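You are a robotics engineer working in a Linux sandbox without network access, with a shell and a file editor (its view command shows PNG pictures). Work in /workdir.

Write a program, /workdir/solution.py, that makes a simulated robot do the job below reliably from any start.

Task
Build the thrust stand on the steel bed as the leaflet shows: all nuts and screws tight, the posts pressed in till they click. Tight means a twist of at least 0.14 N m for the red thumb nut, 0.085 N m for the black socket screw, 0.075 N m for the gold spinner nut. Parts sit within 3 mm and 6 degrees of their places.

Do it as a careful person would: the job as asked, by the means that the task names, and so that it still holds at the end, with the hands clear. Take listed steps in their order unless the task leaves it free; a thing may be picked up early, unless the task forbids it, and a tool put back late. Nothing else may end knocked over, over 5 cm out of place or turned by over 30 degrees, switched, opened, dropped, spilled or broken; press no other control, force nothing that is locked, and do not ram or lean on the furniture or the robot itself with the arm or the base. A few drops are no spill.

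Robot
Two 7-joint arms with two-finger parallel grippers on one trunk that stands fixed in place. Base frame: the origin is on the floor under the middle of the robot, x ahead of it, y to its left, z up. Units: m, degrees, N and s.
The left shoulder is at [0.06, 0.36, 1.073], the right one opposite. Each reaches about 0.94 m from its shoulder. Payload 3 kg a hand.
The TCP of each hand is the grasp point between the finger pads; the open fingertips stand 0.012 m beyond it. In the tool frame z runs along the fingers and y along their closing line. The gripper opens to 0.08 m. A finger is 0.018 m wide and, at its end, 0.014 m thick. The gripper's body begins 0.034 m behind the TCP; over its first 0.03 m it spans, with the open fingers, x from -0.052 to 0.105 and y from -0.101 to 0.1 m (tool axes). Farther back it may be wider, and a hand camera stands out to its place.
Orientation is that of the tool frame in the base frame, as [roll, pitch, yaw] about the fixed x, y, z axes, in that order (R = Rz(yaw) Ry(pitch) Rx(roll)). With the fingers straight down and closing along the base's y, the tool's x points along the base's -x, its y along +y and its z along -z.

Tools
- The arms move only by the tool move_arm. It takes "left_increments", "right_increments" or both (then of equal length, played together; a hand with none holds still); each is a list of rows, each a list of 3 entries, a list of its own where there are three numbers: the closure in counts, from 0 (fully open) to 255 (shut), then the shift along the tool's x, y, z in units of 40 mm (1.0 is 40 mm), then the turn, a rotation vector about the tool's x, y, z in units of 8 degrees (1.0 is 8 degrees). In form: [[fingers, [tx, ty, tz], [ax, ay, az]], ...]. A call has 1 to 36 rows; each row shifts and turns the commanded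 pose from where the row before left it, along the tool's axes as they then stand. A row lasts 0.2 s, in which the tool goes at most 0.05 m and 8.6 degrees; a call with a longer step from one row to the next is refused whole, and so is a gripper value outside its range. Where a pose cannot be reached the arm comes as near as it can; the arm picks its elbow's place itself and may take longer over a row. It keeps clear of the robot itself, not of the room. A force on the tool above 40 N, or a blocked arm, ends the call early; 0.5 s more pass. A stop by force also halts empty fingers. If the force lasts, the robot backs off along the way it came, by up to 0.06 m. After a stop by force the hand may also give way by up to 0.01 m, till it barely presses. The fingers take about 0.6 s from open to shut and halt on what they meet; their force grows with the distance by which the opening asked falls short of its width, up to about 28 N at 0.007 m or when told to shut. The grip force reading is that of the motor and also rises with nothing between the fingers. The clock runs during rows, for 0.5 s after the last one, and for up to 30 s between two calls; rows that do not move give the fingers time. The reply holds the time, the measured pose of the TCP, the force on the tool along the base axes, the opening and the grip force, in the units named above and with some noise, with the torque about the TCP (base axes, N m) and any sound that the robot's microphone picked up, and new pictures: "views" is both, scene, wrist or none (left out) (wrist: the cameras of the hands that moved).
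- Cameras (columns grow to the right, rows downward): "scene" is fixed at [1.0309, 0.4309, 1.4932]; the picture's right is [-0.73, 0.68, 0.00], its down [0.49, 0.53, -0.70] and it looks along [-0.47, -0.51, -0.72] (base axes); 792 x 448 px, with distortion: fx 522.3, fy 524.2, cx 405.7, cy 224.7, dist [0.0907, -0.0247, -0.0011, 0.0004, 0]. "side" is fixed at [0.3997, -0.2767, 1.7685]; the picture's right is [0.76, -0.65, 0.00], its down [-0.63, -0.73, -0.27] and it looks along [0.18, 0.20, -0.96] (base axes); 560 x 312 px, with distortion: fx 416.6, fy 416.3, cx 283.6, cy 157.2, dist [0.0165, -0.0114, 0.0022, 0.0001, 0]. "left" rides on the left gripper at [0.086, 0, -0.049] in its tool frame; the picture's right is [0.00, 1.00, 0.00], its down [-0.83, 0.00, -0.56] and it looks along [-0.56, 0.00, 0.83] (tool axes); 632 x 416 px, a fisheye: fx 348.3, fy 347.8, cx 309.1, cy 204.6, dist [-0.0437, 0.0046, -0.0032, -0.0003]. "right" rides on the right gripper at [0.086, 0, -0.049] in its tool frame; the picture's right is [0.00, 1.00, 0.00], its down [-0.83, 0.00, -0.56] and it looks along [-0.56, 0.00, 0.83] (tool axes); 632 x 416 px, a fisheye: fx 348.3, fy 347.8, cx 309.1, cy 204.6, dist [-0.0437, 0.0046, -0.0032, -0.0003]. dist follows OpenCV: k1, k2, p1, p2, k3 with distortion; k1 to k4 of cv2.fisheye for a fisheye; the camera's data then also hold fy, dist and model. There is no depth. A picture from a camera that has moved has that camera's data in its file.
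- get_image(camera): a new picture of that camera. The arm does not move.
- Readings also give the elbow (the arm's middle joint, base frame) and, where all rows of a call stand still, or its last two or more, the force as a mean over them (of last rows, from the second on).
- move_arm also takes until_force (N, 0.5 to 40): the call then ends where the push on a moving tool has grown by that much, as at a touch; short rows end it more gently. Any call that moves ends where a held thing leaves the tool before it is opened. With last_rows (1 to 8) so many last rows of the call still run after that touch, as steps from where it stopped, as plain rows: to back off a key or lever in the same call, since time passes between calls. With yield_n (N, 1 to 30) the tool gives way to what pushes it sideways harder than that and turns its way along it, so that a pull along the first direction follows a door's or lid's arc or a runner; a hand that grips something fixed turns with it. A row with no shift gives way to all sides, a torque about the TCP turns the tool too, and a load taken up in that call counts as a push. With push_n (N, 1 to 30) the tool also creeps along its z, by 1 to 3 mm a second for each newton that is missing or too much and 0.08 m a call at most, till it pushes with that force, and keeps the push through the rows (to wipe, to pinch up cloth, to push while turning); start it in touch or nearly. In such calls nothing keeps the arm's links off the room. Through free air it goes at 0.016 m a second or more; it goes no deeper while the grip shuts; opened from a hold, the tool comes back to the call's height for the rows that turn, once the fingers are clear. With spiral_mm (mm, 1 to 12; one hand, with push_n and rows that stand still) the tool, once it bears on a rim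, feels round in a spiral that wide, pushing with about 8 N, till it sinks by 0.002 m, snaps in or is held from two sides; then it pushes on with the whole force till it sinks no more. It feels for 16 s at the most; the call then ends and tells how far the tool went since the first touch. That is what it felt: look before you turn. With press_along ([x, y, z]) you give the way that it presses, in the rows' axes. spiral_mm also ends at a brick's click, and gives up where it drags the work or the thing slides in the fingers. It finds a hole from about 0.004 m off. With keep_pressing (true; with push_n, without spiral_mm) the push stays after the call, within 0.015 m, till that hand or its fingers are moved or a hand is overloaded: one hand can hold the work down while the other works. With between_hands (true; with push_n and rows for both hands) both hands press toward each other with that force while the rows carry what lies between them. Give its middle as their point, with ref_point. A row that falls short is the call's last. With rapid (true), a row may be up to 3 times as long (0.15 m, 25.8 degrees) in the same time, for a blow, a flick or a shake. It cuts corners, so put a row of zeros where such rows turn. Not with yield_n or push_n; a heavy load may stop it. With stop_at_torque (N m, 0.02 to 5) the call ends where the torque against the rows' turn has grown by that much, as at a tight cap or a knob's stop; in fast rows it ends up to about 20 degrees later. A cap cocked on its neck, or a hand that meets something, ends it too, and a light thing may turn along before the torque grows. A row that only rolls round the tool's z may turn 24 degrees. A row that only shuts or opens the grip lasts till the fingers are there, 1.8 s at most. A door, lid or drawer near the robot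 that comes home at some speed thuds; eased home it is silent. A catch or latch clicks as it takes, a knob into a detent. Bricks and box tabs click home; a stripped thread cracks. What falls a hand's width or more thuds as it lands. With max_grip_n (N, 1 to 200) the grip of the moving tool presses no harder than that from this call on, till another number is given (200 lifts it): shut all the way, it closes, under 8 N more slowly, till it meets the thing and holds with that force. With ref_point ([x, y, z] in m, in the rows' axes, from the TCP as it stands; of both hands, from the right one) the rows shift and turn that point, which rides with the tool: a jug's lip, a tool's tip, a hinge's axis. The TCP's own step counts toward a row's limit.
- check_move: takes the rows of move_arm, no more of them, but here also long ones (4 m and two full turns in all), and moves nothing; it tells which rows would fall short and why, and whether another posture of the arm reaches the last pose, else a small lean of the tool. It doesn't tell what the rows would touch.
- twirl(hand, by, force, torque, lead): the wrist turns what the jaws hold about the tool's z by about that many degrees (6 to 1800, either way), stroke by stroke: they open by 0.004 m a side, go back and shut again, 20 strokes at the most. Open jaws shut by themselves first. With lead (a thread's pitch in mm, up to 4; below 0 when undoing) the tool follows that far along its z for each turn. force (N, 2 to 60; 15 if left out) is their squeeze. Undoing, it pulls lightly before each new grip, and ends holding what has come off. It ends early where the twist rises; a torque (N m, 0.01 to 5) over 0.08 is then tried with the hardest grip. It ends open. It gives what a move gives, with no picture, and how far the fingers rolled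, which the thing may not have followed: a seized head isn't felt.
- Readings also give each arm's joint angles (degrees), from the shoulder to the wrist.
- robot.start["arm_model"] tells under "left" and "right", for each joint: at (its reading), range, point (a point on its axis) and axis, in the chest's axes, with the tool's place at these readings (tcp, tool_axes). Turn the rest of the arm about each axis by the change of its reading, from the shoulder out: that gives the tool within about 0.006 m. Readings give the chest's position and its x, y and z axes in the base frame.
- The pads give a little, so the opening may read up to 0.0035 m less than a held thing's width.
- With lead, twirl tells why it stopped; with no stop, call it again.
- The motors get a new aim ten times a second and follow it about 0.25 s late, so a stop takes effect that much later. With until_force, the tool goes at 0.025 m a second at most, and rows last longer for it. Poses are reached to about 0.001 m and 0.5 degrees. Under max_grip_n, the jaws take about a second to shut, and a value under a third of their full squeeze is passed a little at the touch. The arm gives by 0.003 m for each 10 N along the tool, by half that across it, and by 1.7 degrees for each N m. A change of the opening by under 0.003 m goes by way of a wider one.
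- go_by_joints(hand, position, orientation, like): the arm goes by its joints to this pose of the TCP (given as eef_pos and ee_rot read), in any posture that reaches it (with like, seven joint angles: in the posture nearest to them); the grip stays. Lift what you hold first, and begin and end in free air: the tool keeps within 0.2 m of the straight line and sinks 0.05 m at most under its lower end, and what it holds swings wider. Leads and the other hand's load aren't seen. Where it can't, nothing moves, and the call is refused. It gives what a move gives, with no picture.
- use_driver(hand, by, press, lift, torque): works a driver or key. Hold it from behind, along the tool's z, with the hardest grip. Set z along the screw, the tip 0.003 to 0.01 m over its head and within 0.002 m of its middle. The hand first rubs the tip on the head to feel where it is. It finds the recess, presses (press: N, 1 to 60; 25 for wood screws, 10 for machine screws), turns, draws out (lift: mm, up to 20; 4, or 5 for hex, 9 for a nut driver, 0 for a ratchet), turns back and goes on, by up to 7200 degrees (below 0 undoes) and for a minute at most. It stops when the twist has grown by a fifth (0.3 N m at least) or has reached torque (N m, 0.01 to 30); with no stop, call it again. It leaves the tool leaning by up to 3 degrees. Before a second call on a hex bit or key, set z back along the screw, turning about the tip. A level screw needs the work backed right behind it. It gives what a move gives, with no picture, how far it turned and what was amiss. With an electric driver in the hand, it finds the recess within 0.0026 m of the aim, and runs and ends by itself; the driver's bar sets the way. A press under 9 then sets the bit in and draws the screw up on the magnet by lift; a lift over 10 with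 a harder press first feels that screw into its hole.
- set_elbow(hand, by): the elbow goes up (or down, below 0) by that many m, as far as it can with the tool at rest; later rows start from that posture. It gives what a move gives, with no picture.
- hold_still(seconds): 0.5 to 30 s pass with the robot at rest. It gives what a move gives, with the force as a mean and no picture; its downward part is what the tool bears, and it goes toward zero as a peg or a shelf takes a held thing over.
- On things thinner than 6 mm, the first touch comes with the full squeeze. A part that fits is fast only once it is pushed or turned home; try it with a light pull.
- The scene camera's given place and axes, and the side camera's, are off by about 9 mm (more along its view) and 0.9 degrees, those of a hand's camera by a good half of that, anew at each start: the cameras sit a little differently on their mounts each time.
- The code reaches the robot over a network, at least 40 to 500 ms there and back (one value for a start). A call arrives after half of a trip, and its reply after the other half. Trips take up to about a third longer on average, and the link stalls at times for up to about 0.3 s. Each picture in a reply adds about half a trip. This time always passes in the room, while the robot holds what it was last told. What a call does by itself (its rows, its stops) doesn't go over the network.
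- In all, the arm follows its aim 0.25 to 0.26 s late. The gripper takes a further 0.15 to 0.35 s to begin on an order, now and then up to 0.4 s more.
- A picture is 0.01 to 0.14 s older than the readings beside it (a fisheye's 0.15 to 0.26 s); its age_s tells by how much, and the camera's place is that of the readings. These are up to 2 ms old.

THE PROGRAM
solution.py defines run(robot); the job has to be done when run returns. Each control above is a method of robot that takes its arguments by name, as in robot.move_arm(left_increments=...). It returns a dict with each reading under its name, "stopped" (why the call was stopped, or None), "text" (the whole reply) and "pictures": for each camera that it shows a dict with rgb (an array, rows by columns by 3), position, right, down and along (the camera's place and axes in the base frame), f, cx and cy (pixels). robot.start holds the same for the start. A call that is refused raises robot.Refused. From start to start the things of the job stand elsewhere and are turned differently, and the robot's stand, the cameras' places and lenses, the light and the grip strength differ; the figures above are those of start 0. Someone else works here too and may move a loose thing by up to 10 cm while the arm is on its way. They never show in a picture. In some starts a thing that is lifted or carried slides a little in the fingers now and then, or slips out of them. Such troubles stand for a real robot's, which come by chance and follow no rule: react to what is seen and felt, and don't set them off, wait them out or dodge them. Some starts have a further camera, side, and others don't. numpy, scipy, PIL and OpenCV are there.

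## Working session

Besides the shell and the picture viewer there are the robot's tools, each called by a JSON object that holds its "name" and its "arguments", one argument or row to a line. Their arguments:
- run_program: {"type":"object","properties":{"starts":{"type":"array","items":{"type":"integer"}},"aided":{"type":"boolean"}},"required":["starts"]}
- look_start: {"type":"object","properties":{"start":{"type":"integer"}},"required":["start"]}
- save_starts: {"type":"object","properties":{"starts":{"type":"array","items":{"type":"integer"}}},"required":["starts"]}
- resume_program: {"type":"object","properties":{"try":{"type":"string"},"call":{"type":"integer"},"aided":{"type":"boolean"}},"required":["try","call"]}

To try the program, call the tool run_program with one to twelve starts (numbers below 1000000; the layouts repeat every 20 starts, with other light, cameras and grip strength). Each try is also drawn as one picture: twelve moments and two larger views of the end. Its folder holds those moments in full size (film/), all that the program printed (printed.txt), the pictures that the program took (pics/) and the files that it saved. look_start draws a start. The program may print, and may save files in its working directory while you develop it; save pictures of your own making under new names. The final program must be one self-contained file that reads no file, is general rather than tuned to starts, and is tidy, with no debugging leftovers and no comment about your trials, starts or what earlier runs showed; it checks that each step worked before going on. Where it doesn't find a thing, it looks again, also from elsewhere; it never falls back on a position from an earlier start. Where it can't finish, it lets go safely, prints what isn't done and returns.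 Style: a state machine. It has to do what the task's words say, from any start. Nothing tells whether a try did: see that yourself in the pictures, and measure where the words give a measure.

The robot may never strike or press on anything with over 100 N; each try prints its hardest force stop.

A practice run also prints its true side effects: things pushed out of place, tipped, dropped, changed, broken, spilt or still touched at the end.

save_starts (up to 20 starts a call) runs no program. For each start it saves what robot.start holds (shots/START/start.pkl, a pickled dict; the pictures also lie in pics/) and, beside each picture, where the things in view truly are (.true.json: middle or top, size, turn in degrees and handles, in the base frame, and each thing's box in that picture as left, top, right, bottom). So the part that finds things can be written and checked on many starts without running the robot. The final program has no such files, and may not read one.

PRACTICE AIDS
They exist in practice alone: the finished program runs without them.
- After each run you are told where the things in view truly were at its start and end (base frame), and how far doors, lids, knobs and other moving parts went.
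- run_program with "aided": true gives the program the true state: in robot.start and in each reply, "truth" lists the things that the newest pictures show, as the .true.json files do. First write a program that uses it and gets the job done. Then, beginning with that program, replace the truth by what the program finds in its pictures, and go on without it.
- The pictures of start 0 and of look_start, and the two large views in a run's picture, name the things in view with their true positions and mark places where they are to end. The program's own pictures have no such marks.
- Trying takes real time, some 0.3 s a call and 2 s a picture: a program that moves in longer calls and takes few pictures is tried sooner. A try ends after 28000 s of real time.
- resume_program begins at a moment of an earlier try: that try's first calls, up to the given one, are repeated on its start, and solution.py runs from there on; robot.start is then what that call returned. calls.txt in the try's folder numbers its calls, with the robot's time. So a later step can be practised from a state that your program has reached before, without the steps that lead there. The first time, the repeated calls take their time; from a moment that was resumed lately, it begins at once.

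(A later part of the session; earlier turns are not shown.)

View /workdir/v/l0.png

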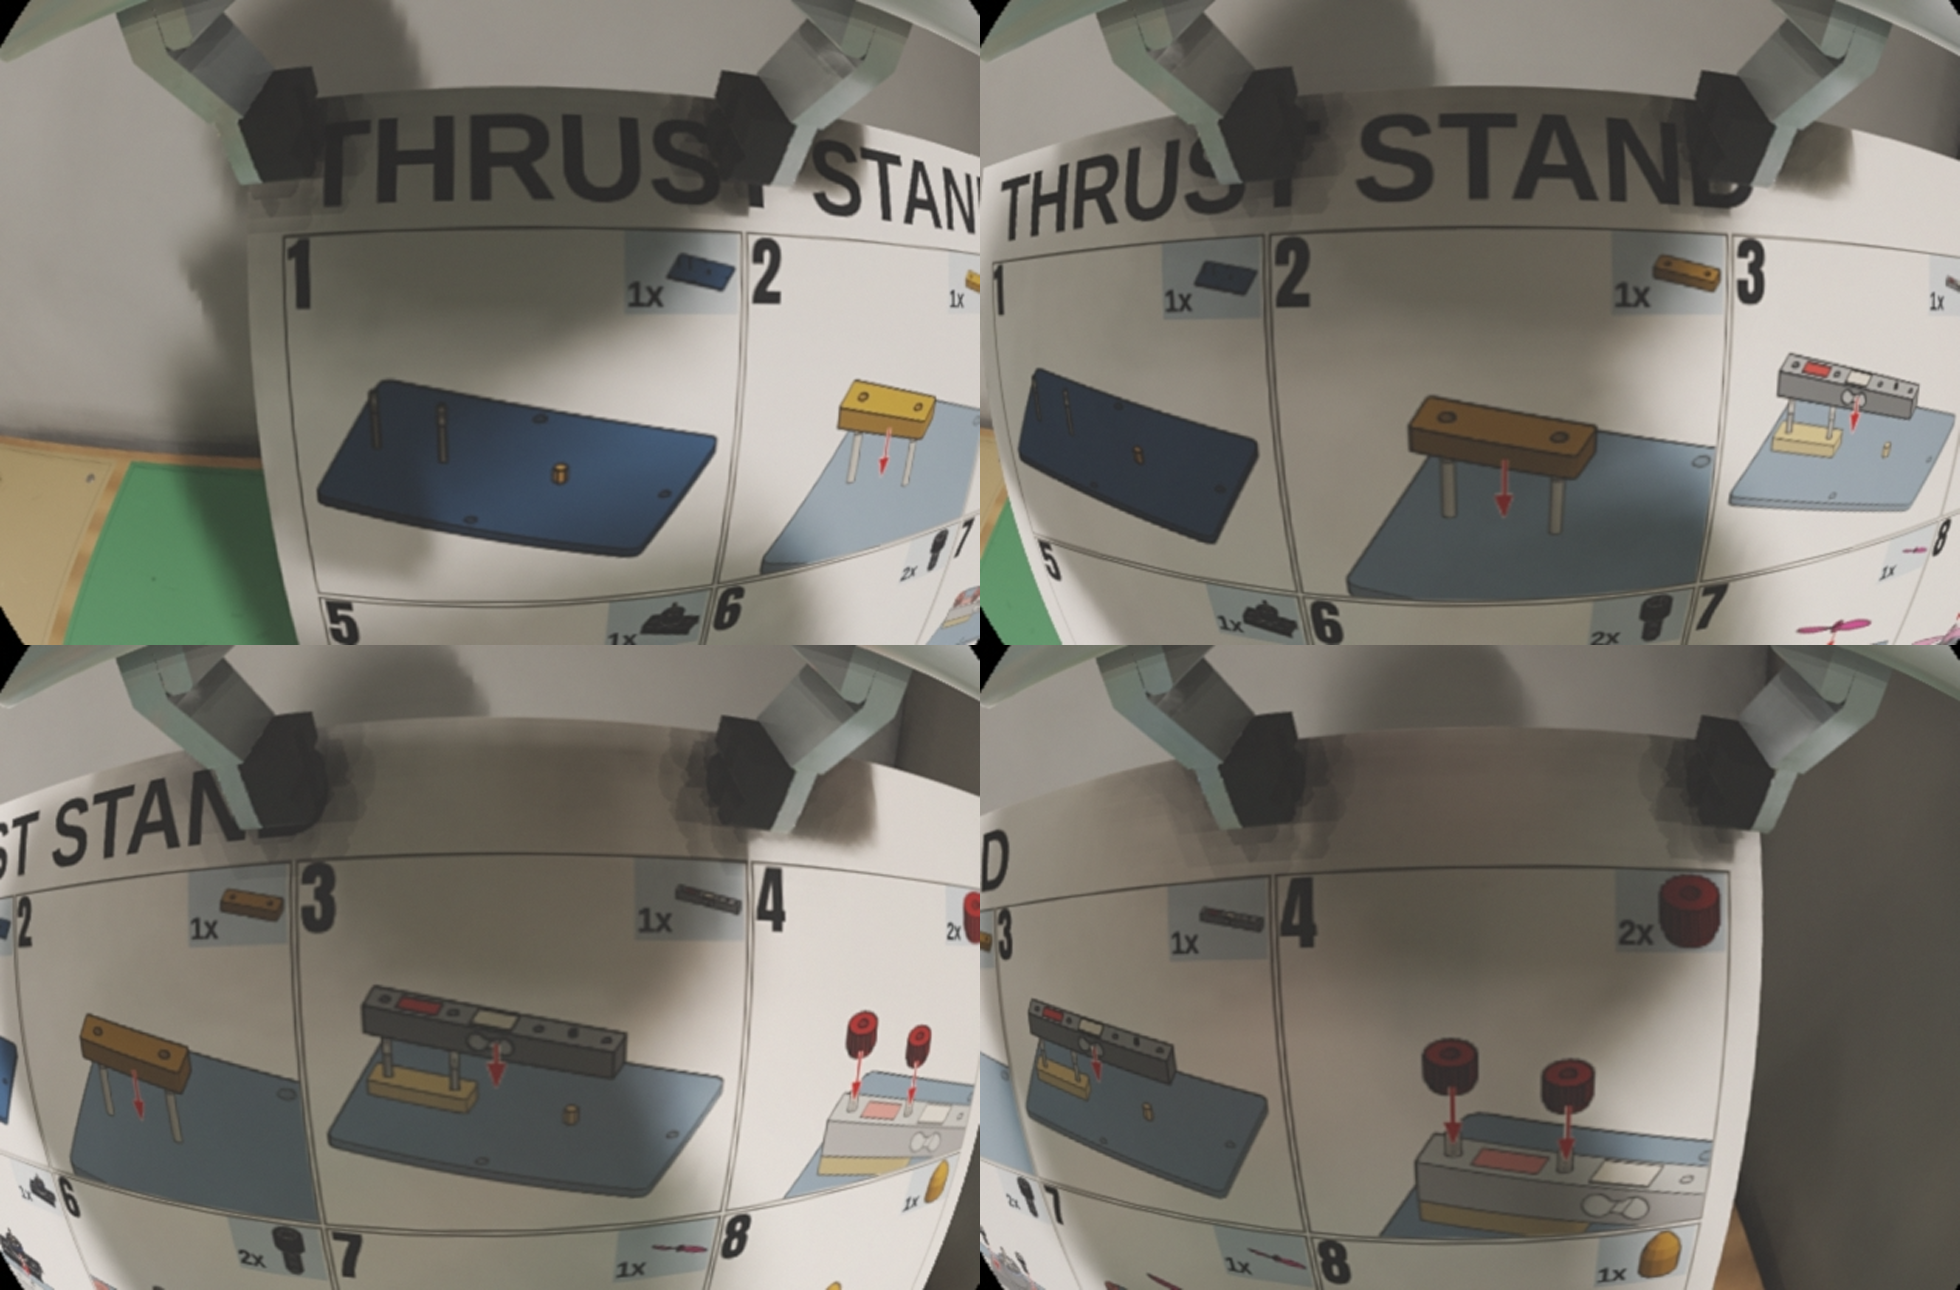

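View /workdir/v/l1.png

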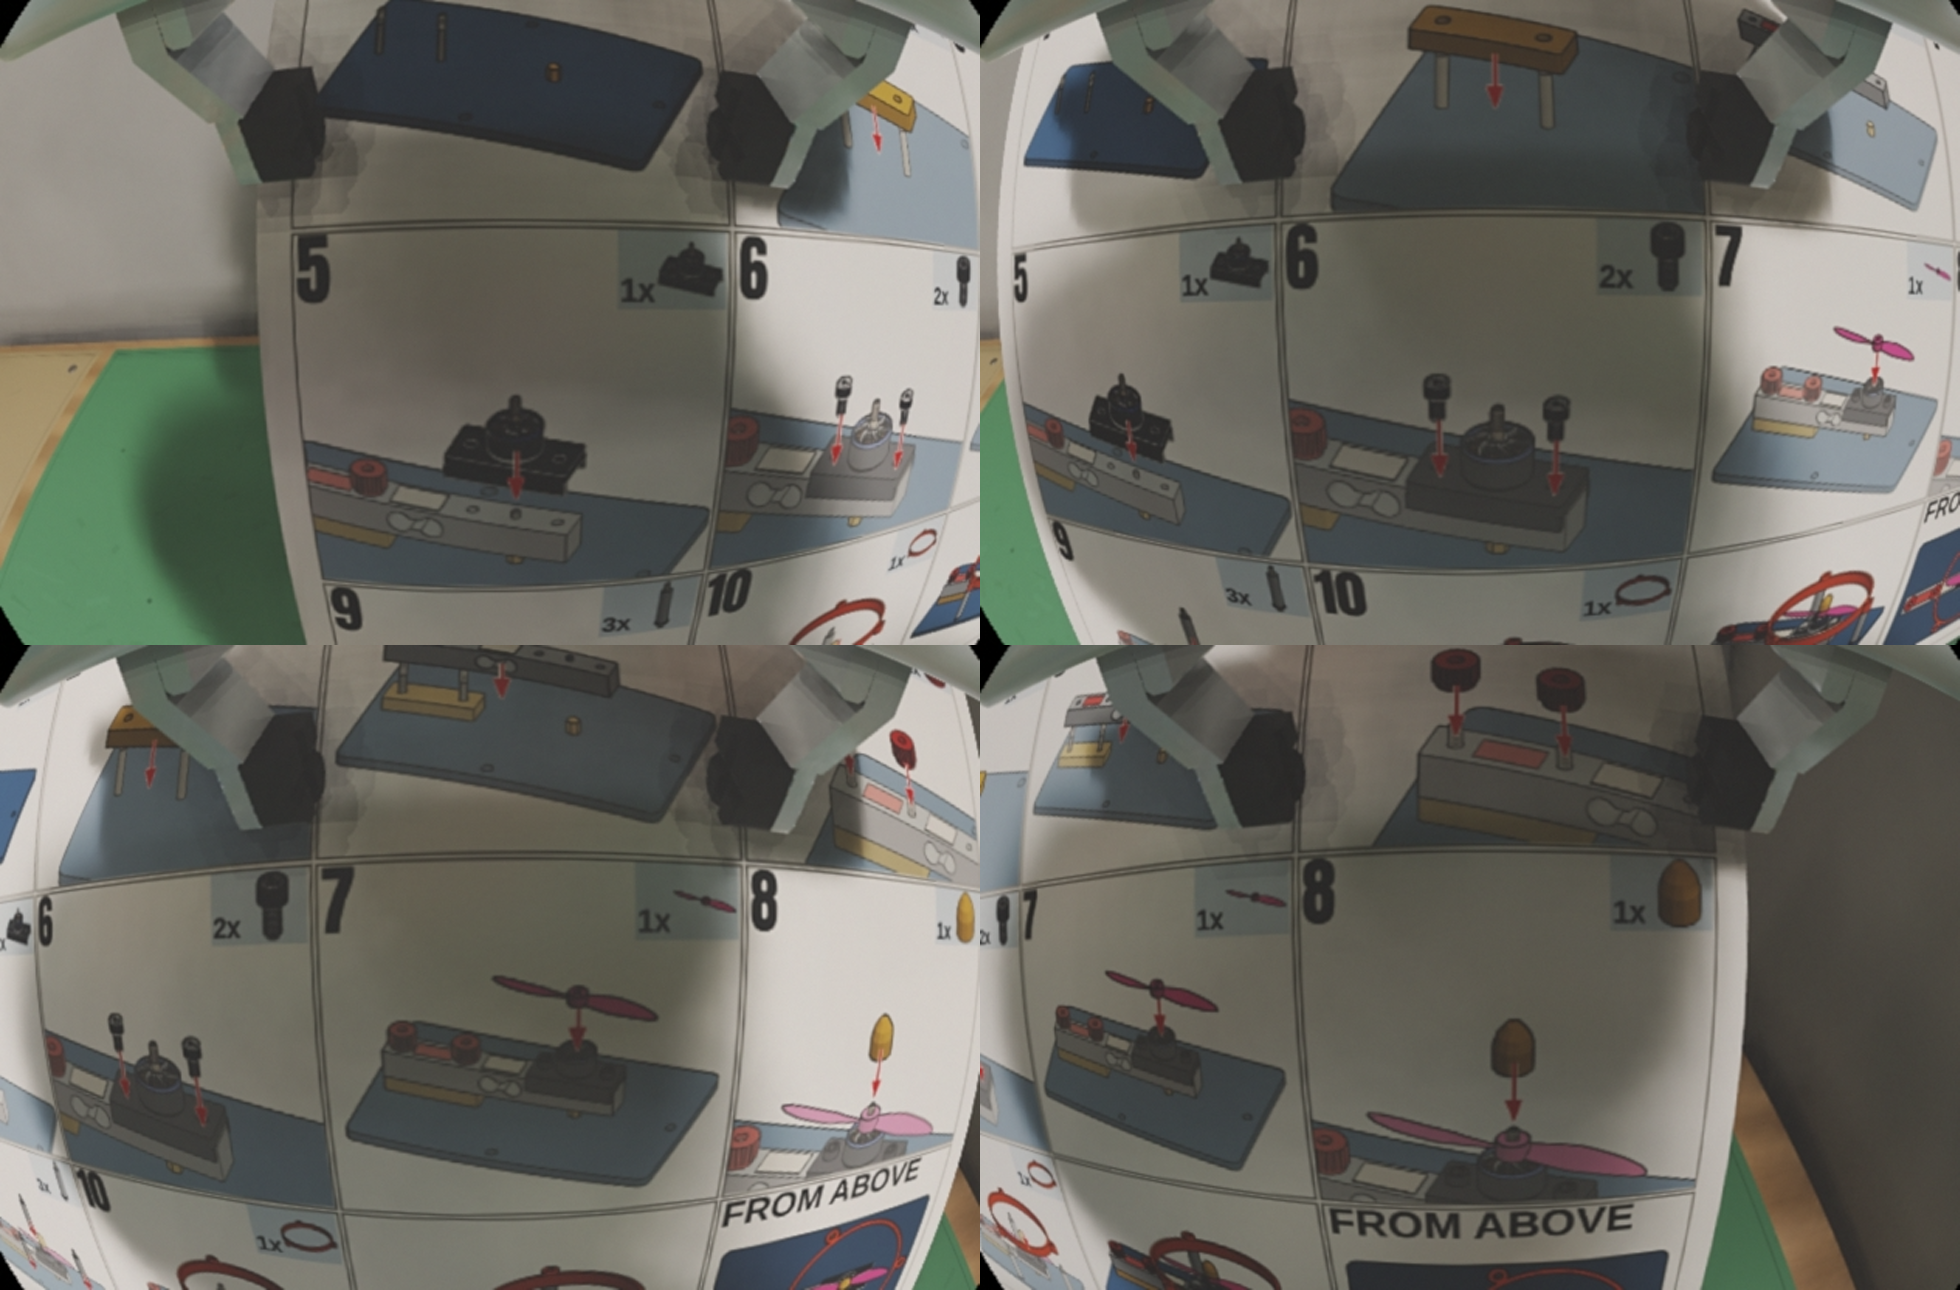

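View /workdir/v/l2.png

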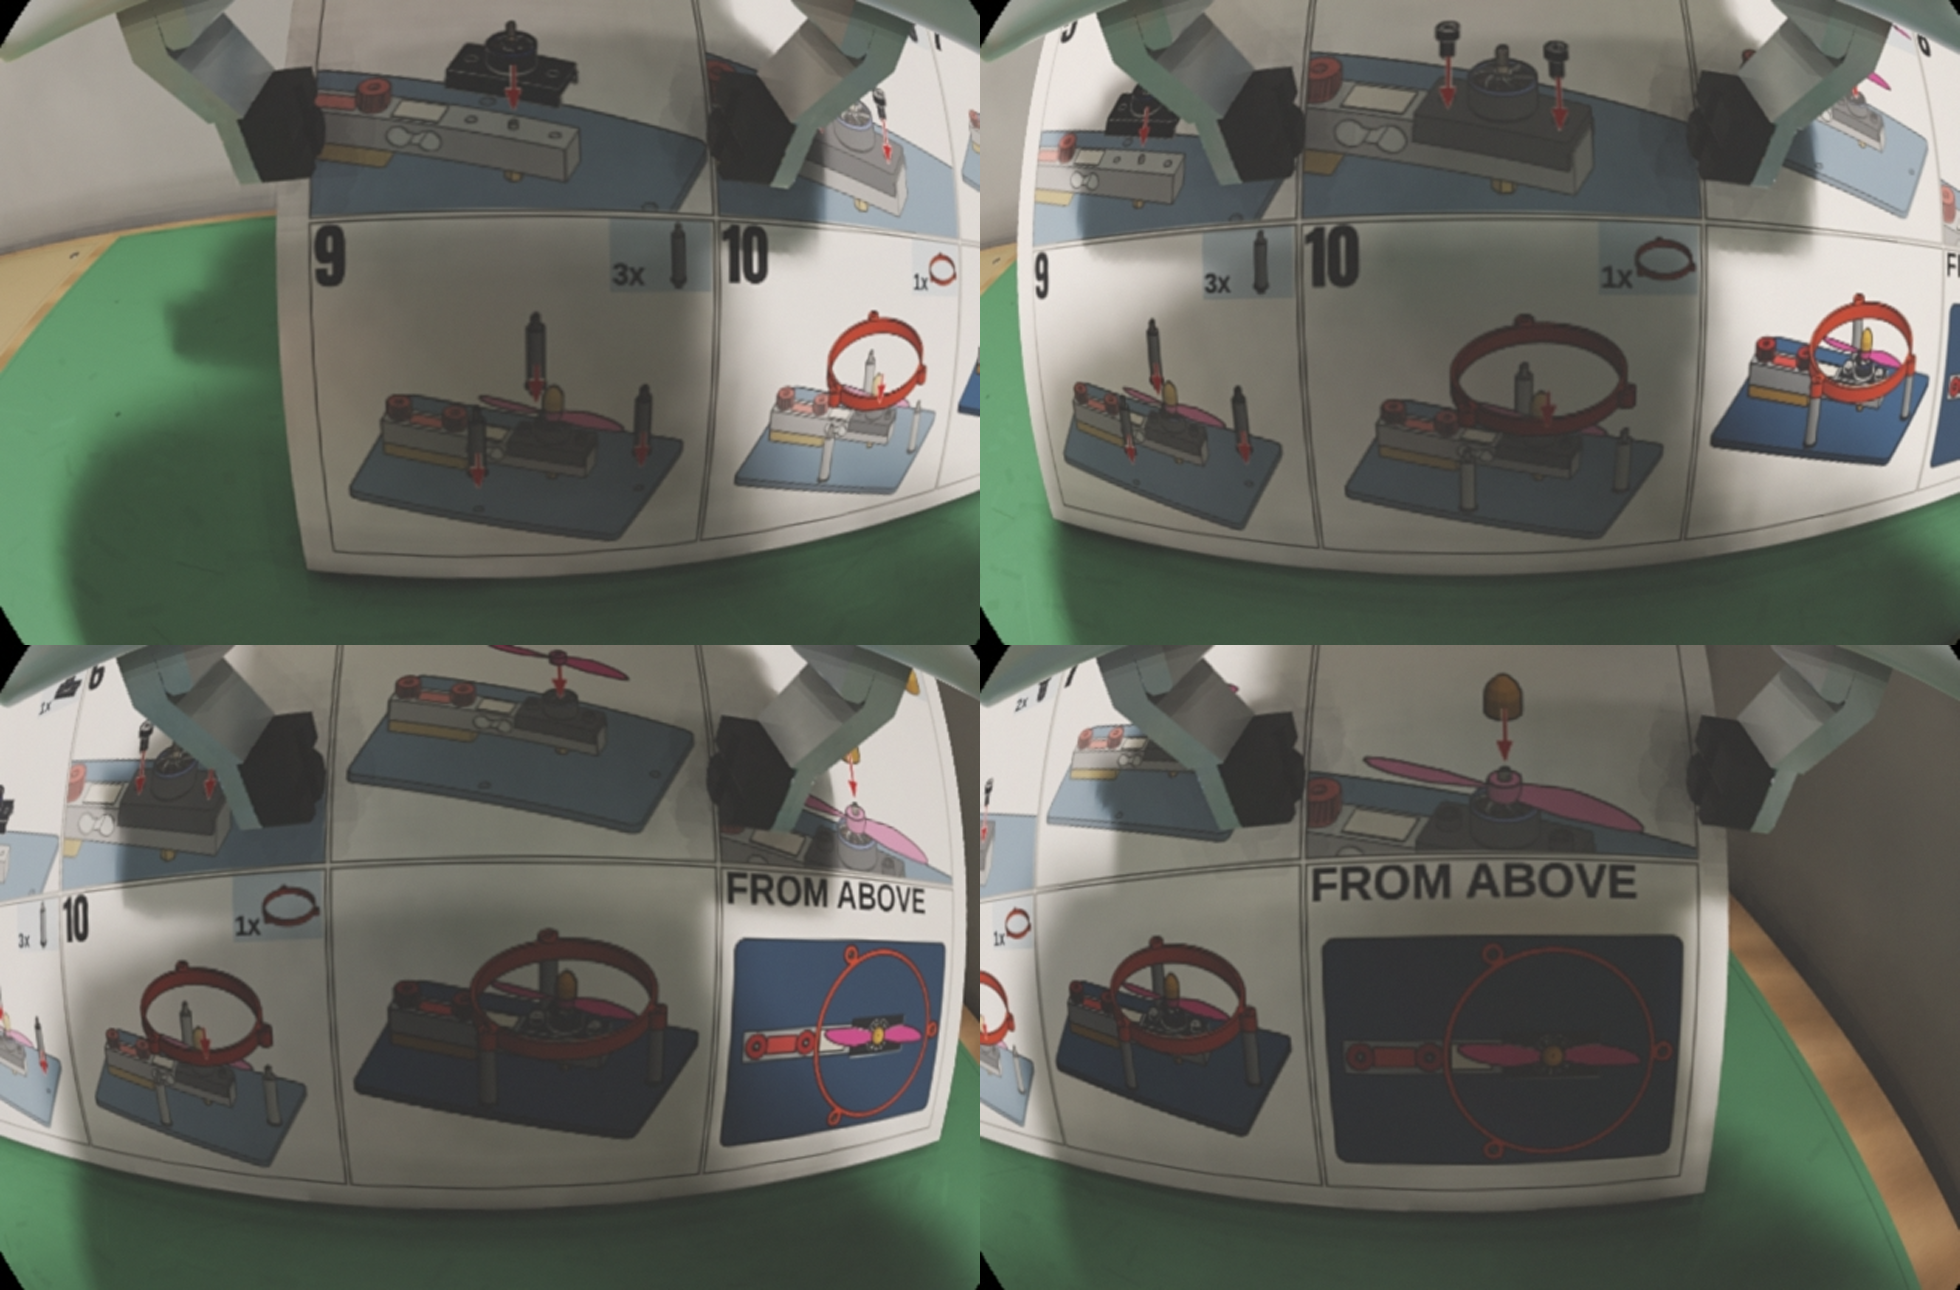

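```bash
cd /workdir/dev; cat > base.py <<'EOF'
import math, time, os, pickle
import numpy as np, cv2
from scipy.spatial.transform import Rotation as Rot
np.set_printoptions(precision=4,suppress=True,linewidth=200)
def down(yaw=0.0):
    return Rot.from_euler('xyz',[180,0,180+yaw],degrees=True).as_matrix()

class Arm:
    def __init__(s, robot, name):
        s.r=robot; s.n=name; s.grip=0; s.take(robot.start); s.sync()
    def sync(s):
        s.cp=s.p.copy(); s.cR=s.R.copy()
    def take(s, rep):
        s.rep=rep
        s.p=np.array(rep[s.n+'_eef_pos'],float)
        s.R=Rot.from_euler('xyz',rep[s.n+'_ee_rot'],degrees=True).as_matrix()
        s.f=np.array(rep[s.n+'_contact_force'],float)
        s.w=rep[s.n+'_gripper_width']
        return rep
    def rows(s,p,R,step=0.04,ang=8.0,n=None):
        p0,R0=s.cp,s.cR
        rv=Rot.from_matrix(R0.T@R).as_rotvec()
        d=np.array(p)-p0
        if n is None: n=max(1,math.ceil(np.linalg.norm(d)/step),math.ceil(np.degrees(np.linalg.norm(rv))/ang))
        out=[]
        for i in range(n):
            Ri=R0@Rot.from_rotvec(rv*i/n).as_matrix()
            out.append([s.grip,(Ri.T@d/n/0.04).tolist(),(np.degrees(rv)/n/8).tolist()])
        s.cp=np.array(p,float); s.cR=R
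        return out
    def call(s,rows,**k):
        return s.take(s.r.move_arm(**{s.n+'_increments':rows},**k))
    def go(s,p,R=None,step=0.04,ang=8.0,rest=0,**k):
        R=s.cR if R is None else R
        rows=s.rows(p,R,step,ang)+[[s.grip,[0,0,0],[0,0,0]]]*rest
        while len(rows)>36:
            s.call(rows[:36]); rows=rows[36:]
        return s.call(rows,**k)
    def still(s,n=1,**k):
        return s.call([[s.grip,[0,0,0],[0,0,0]]]*n,**k)
    def pic(s):
        rep=s.r.get_image(camera=s.n)
        return rep['pictures'][s.n]
    def err(s):
        return 'dp %s dr %s'%(((s.p-s.cp)*1e3).round(1),np.degrees(Rot.from_matrix(s.R@s.cR.T).as_rotvec()).round(2))
EOF
cat > e2.py <<'EOF'
def run(robot):
    A=Arm(robot,'right'); L=Arm(robot,'left')
    L.go([0.45,0.35,1.08],down())
    log=[]
    def view(target,yaw,h,tag):
        R=down(yaw)
        p=np.array(target)+[0,0,h]
        p=p+R@np.array([-(0.086-(h+0.049)*0.45),0,0])
        up=max(A.cp[2],p[2],0.93)
        A.go([A.cp[0],A.cp[1],up]); A.go([p[0],p[1],up],R)
        r=A.go(p,R); e0=A.err()
        r=A.still(1); e1=A.err()
        r=A.still(3,views='wrist')
        print(tag,yaw,e0,'|',e1,'|',A.err(),r['clock'],r['stopped'])
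        log.append(dict(tag=tag,pic=r['pictures']['right'],p=A.p,R=A.R))
    for yaw in (0,-60,-120,60): view([0.538,-0.145,0.75],yaw,0.16,'bed')
    for yaw in (0,-90,90): view([0.538,-0.08,0.78],yaw,0.05,'studs')
    view([0.538,-0.2,0.75],0,0.06,'holes')
    for yaw in (0,-90): view([0.44,0.09,0.80],yaw,0.06,'posts')
    for yaw in (0,90): view([0.396,-0.057,0.75],yaw,0.05,'block')
    for yaw in (0,90): view([0.33,-0.17,0.76],yaw,0.07,'cell')
    view([0.423,-0.182,0.75],0,0.04,'nut')
    for yaw in (0,-60,60): view([0.342,-0.37,0.76],yaw,0.05,'motor')
    view([0.409,-0.34,0.75],0,0.045,'screw')
    view([0.63,-0.32,0.75],0,0.04,'spin')
    for yaw in (0,-90): view([0.578,-0.377,0.755],yaw,0.04,'prop')
    for yaw in (0,-90): view([0.458,-0.427,0.85],yaw,0.07,'driver')
    for yaw in (0,60): view([0.573,0.118,0.75],yaw,0.13,'ring')
    pickle.dump(log,open('log.pkl','wb'))
EOF
cat base.py e2.py > ../solution.py
```

```text
(no output)
```

{"name": "run_program", "arguments": {
  "starts": [11]
}}

```text
start 11: the program ran to its end; ended at 193 s after 131 calls; force stops 4, the hardest at 42 N; side effects: none; picture: runs/003_start11/film.png
truly, at the start (base frame, m): brass spacer block middle [0.396, -0.057, 0.746], turned -111.0 degrees; load cell middle [0.33, -0.17, 0.753], turned 81.0 degrees; mounted motor middle [0.342, -0.37, 0.764], turned -121.0 degrees; pink propeller middle [0.578, -0.377, 0.757], turned -78.0 degrees; guard ring middle [0.573, 0.118, 0.748], turned 16.0 degrees; red thumb nut middle [0.423, -0.182, 0.747], turned -84.0 degrees; red thumb nut middle [0.381, 0.057, 0.747], turned 19.0 degrees; black socket screw middle [0.515, -0.422, 0.749], turned -112.0 degrees; black socket screw middle [0.409, -0.34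, 0.749], turned 85.0 degrees; guard post middle [0.44, 0.135, 0.784], turned -90.0 degrees; guard post middle [0.44, 0.09, 0.784], turned -90.0 degrees; guard post middle [0.44, 0.045, 0.784], turned -90.0 degrees; gold spinner nut middle [0.63, -0.32, 0.751], turned 87.0 degrees; blue hex driver middle [0.458, -0.427, 0.815], turned -90.0 degrees; leaflet middle [0.791, -0.228, 0.873], turned -94.0 degrees; steel bed middle [0.538, -0.145, 0.768], turned -90.0 degrees
truly, at the end (base frame, m): brass spacer block middle [0.396, -0.057, 0.746], turned -111.0 degrees; load cell middle [0.329, -0.17, 0.753], turned 82.0 degrees; mounted motor middle [0.342, -0.37, 0.764], turned -121.0 degrees; pink propeller middle [0.578, -0.377, 0.757], turned -78.0 degrees; guard ring middle [0.573, 0.118, 0.748], turned 16.0 degrees; red thumb nut middle [0.423, -0.182, 0.747], turned -84.0 degrees; red thumb nut middle [0.381, 0.057, 0.747], turned 19.0 degrees; black socket screw middle [0.515, -0.422, 0.749], turned -112.0 degrees; guard post middle [0.44, 0.135, 0.784], turned -90.0 degrees; guard post middle [0.44, 0.09, 0.784], turned -90.0 degrees; guard post middle [0.44, 0.045, 0.784], turned -90.0 degrees; gold spinner nut middle [0.63, -0.32, 0.751], turned 87.0 degrees; steel bed middle [0.538, -0.145, 0.768], turned -90.0 degrees; leaflet middle [0.791, -0.228, 0.873], turned -94.0 degrees; boxed receiver middle [0.463, 0.32, 0.748], turned -170.0 degrees; teal mailer right inner wall middle [0.431, 0.415, 0.741], turned to -0.0 degrees (shut 90.0, open 0.0)
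truly, parts that move: teal mailer right inner wall turns from 90 (shut) to 0 (open) degrees: -0 at the start, -0 to -0 on the way, -0 at the end
.1 -0.1  0.2] 80.7 None
block 90 dp [-1.3 -0.5  1.3] dr [-0.1 -0.1  0.1] | dp [-1.5  0.2  1.3] dr [ 0.  -0.1  0.1] | dp [-1.6  0.2  1.3] dr [ 0.  -0.1  0.1] 88.5 None
cell 0 dp [ 2.5 13.1 -0. ] dr [0.19 0.11 7.8 ] | dp [ 1.4 13.2 -0.2] dr [0.1  0.01 7.9 ] | dp [ 1.5 13.2 -0.2] dr [0.1  0.01 7.9 ] 97.0 None
cell 90 dp [20.3 -9.7 -3.4] dr [ -0.23  -0.01 -49.8 ] | dp [ 20.5 -10.   -3.3] dr [ -0.27  -0.1  -49.8 ] | dp [ 20.5 -10.   -3.3] dr [ -0.27  -0.1  -49.8 ] 103.5 None
nut 0 dp [-118.8   30.8  -12.5] dr [-0.58 -0.2  37.8 ] | dp [-118.4   30.7  -12.6] dr [-0.71 -0.13 37.7 ] | dp [-118.4   30.7  -12.6] dr [-0.71 -0.13 37.7 ] 109.8 None
motor 0 dp [-30.3 202.4 -27.8] dr [-1.09 -0.59 38.3 ] | dp [-30.2 202.4 -27.6] dr [-1.09 -0.59 38.3 ] | dp [-30.2 202.5 -27.5] dr [-1.09 -0.59 38.3 ] 117.9 None
motor -60 dp [ -6.7 216.9 -26.2] dr [-1.19 -0.94 65.89] | dp [ -6.6 216.8 -26.1] dr [-1.14 -0.84 65.89] | dp [ -6.6 216.9 -26.1] dr [-1.14 -0.84 65.89] 125.8 None
motor 60 dp [-22.2 151.  -34.7] dr [ -0.51  -1.07 -30.6 ] | dp [-22.1 151.5 -34.8] dr [ -0.65  -1.36 -30.7 ] | dp [-22.  151.5 -34.8] dr [ -0.65  -1.36 -30.7 ] 134.7 None
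screw 0 dp [-36.1 107.5 -42.1] dr [ -0.72  -1.48 -30.4 ] | dp [-35.9 107.5 -42. ] dr [ -0.72  -1.48 -30.4 ] | dp [-35.9 107.5 -42. ] dr [ -0.82  -1.46 -30.4 ] 143.7 None
spin 0 dp [-57.   -8.1 -33. ] dr [ -1.2   -0.93 -30.51] | dp [-56.8  -8.  -32.9] dr [ -1.03  -1.08 -30.51] | dp [-56.7  -8.  -32.9] dr [ -1.03  -1.08 -30.51] 150.7 None
prop 0 dp [-79.8  25.6 -34.8] dr [ -1.03  -1.08 -30.51] | dp [-79.7  25.8 -34.5] dr [ -1.03  -1.08 -30.51] | dp [-79.7  25.8 -34.5] dr [ -1.03  -1.08 -30.51] 156.6 None
prop -90 dp [-95.6  56.  -27.7] dr [ -1.2   -0.93 -30.39] | dp [-95.6  56.  -27.7] dr [ -1.2   -0.93 -30.39] | dp [-95.6  56.  -27.7] dr [ -1.2   -0.93 -30.39] 164.9 None
driver 0 dp [-86.8 103.7 -29.5] dr [ -1.52  -0.95 -30.31] | dp [-86.2 103.5 -29.6] dr [ -1.52  -0.95 -30.31] | dp [-86.2 103.4 -29.6] dr [ -1.52  -0.95 -30.31] 172.2 None
driver -90 dp [-98.7 125.7 -28.6] dr [ -1.49  -0.86 -30.19] | dp [-98.7 125.7 -28.5] dr [ -1.39  -0.88 -30.29] | dp [-98.8 125.7 -28.5] dr [ -1.39  -0.88 -30.19] 178.8 None
ring 0 dp [154.6 -37.7 -37.9] dr [ -1.4   -1.05 -35.01] | dp [154.3 -37.2 -38.2] dr [ -1.43  -1.15 -34.91] | dp [154.2 -36.7 -38. ] dr [ -1.43  -1.15 -34.91] 187.4 None
ring 60 dp [157.  -41.7 -37.6] dr [ -0.83  -1.71 -91.21] | dp [156.8 -41.2 -37.4] dr [ -0.83  -1.71 -91.21] | dp [156.9 -41.2 -37.3] dr [ -0.83  -1.71 -91.21] 192.7 None
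```

```bash
cd /workdir; head -16 runs/003_start11/printed.txt; cut -c1-220 runs/003_start11/calls.txt | sed -n '55,85p'
```

```text
bed 0 dp [ 0.5 -0.2  0.2] dr [-0.  0.  0.] | dp [ 0.4 -0.2  0.1] dr [-0.  0.  0.] | dp [ 0.5 -0.2  0.2] dr [-0.  0.  0.] 8.0 None
bed -60 dp [ 0.4  0.1 -0.5] dr [-0.14  0.04  0.1 ] | dp [ 0.4  0.1 -0.6] dr [-0.14  0.04  0.1 ] | dp [ 0.4  0.1 -0.6] dr [-0.14  0.04  0.1 ] 13.8 None
bed -120 dp [ 0.2 -1.5  0.2] dr [-0.01 -0.22  0.2 ] | dp [ 0.2 -1.7  0.3] dr [-0.01 -0.22  0.2 ] | dp [ 0.2 -1.7  0.3] dr [-0.01 -0.22  0.2 ] 20.2 None
bed 60 dp [-0.4 -1.3  1.2] dr [-0.22  0.01  0.  ] | dp [-0.5 -1.1  1.2] dr [-0.22  0.01  0.  ] | dp [-0.5 -1.1  1.1] dr [-0.22  0.01  0.  ] 28.9 None
studs 0 dp [ 1.1 -1.1 -1. ] dr [-0.2 -0.   0.2] | dp [ 0.9 -1.3 -1.1] dr [-0.2 -0.   0.2] | dp [ 0.9 -1.3 -1.1] dr [-0.2 -0.   0.2] 35.1 None
studs -90 dp [-0.3  0.9 -0.7] dr [-0.1 -0.2  0. ] | dp [-0.7  0.8 -1.3] dr [-0.  -0.2  0. ] | dp [-0.7  0.9 -1.2] dr [-0.  -0.2  0. ] 42.5 None
studs 90 dp [0.9 0.3 0.8] dr [-0.2  0.1  0.2] | dp [0.8 0.2 0.9] dr [-0.1  0.1  0.2] | dp [0.8 0.2 0.9] dr [-0.1  0.1  0.2] 52.1 None
holes 0 dp [ 1.3 -1.  -1.5] dr [-0.2 -0.   0.3] | dp [ 0.9 -0.9 -1.9] dr [-0.2 -0.1  0.3] | dp [ 0.9 -0.9 -1.9] dr [-0.2 -0.1  0.3] 59.4 None
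posts 0 dp [-1.2  2.  -0.6] dr [-0.   0.1  0.3] | dp [-1.   1.8 -1.1] dr [-0.  -0.   0.3] | dp [-1.   1.9 -1.1] dr [-0.  -0.   0.3] 66.0 None
posts -90 dp [-0.7 -0.7  0.8] dr [-0.   0.2  0.3] | dp [-0.5 -0.6  1. ] dr [-0.   0.1  0.4] | dp [-0.5 -0.6  0.9] dr [-0.   0.1  0.4] 73.0 None
block 0 dp [-1.6  0.2 -0.9] dr [ 0.1 -0.1  0.2] | dp [-1.6  0.1 -0.6] dr [ 0.1 -0.1  0.2] | dp [-1.6  0.1 -0.6] dr [ 0.1 -0.1  0.2] 80.7 None
block 90 dp [-1.3 -0.5  1.3] dr [-0.1 -0.1  0.1] | dp [-1.5  0.2  1.3] dr [ 0.  -0.1  0.1] | dp [-1.6  0.2  1.3] dr [ 0.  -0.1  0.1] 88.5 None
cell 0 dp [ 2.5 13.1 -0. ] dr [0.19 0.11 7.8 ] | dp [ 1.4 13.2 -0.2] dr [0.1  0.01 7.9 ] | dp [ 1.5 13.2 -0.2] dr [0.1  0.01 7.9 ] 97.0 None
cell 90 dp [20.3 -9.7 -3.4] dr [ -0.23  -0.01 -49.8 ] | dp [ 20.5 -10.   -3.3] dr [ -0.27  -0.1  -49.8 ] | dp [ 20.5 -10.   -3.3] dr [ -0.27  -0.1  -49.8 ] 103.5 None
nut 0 dp [-118.8   30.8  -12.5] dr [-0.58 -0.2  37.8 ] | dp [-118.4   30.7  -12.6] dr [-0.71 -0.13 37.7 ] | dp [-118.4   30.7  -12.6] dr [-0.71 -0.13 37.7 ] 109.8 None
motor 0 dp [-30.3 202.4 -27.8] dr [-1.09 -0.59 38.3 ] | dp [-30.2 202.4 -27.6] dr [-1.09 -0.59 38.3 ] | dp [-30.2 202.5 -27.5] dr [-1.09 -0.59 38.3 ] 117.9 None
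55 79.3 s move_arm
56 80.7 s move_arm
57 82.2 s move_arm
58 85.1 s move_arm
59 86.5 s move_arm
60 87.3 s move_arm
61 88.5 s move_arm
62 89.9 s move_arm
63 93.8 s move_arm
64 95.0 s move_arm
65 95.8 s move_arm
66 97.0 s move_arm
67 98.3 s move_arm
68 100.0 s move_arm
69 101.6 s move_arm
70 102.4 s move_arm
71 103.5 s move_arm
72 105.2 s move_arm
73 106.2 s move_arm
74 107.8 s move_arm
75 108.6 s move_arm
76 109.8 s move_arm
77 112.6 s move_arm
78 114.3 s move_arm
79 116.0 s move_arm
80 116.8 s move_arm
81 117.9 s move_arm
82 120.1 s move_arm
83 121.8 s move_arm
84 123.8 s move_arm
85 124.6 s move_arm
```

View /workdir/runs/003_start11/film.png

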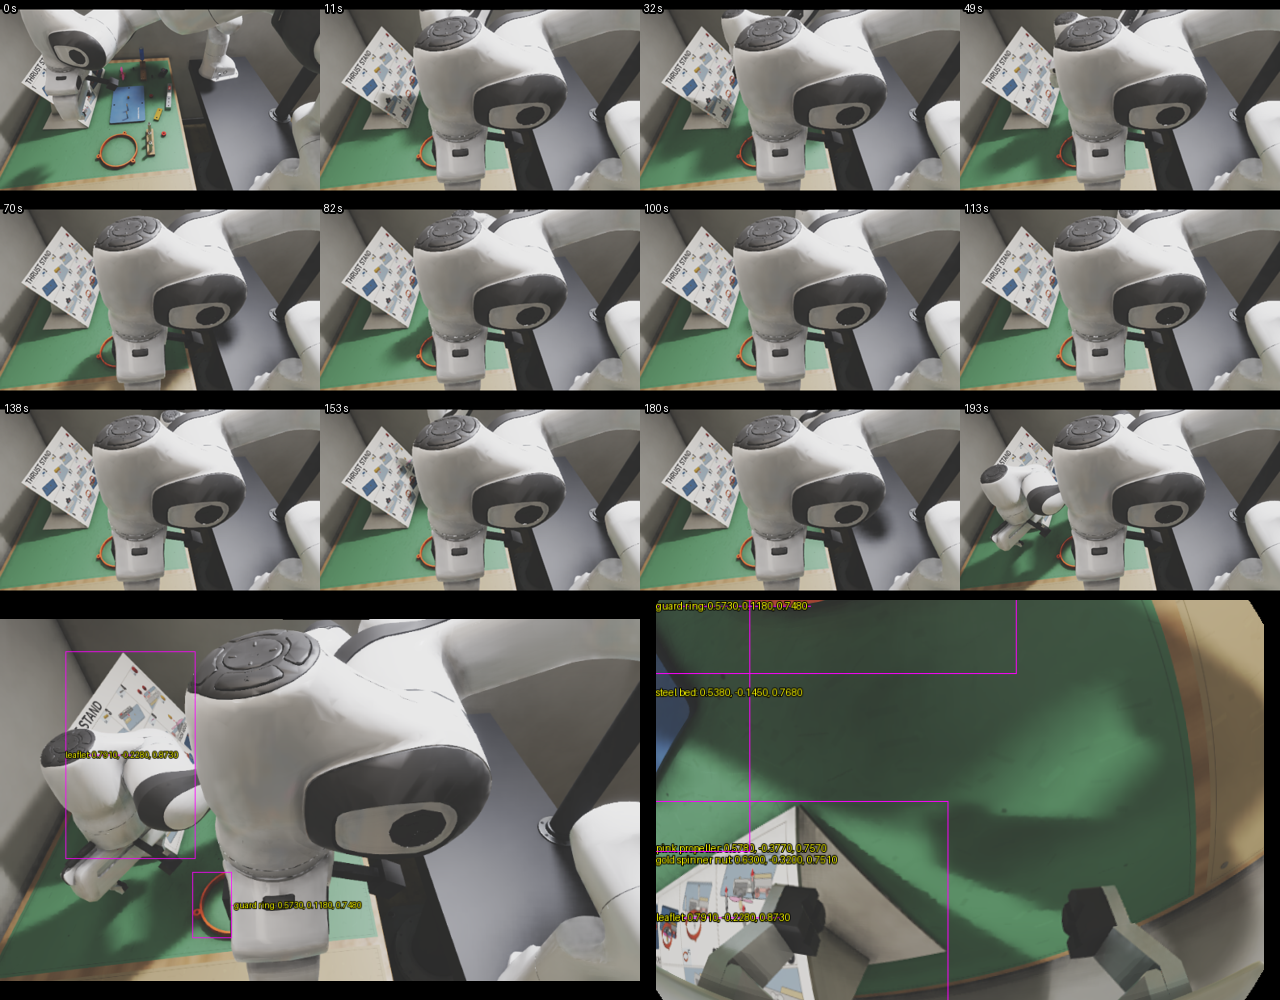

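```bash
cd /workdir; cat > dev/sheet.py <<'EOF'
import cv2,numpy as np
def sheet(ims,cols,path,scale=1.0,labels=None,gamma=1.0):
    out=[]
    for k,i in enumerate(ims):
        i=np.ascontiguousarray(i)
        if i.ndim==2: i=cv2.cvtColor(i,cv2.COLOR_GRAY2RGB)
        if gamma!=1: i=(255*(i/255.)**gamma).astype(np.uint8)
        if scale!=1: i=cv2.resize(i,None,fx=scale,fy=scale,interpolation=cv2.INTER_CUBIC)
        i=i.copy()
        if labels: cv2.putText(i,str(labels[k]),(4,16),0,0.55,(255,255,0),1,cv2.LINE_AA)
        out.append(i)
    h=max(i.shape[0] for i in out); w=max(i.shape[1] for i in out)
    out=[np.pad(i,((0,h-i.shape[0]),(0,w-i.shape[1]),(0,0))) for i in out]
    while len(out)%cols: out.append(out[0]*0)
    cv2.imwrite(path,np.vstack([np.hstack(out[r:r+cols]) for r in range(0,len(out),cols)])[:,:,::-1])
EOF
python3 -c "
import sys; sys.path.insert(0,'dev')
from sheet import *; import pickle
L=pickle.load(open('runs/003_start11/log.pkl','rb'))
sheet([l['pic']['rgb'] for l in L[:12]],3,'v/a.png',1.0,[l['tag'] for l in L])
"
```

```text
(no output)
```

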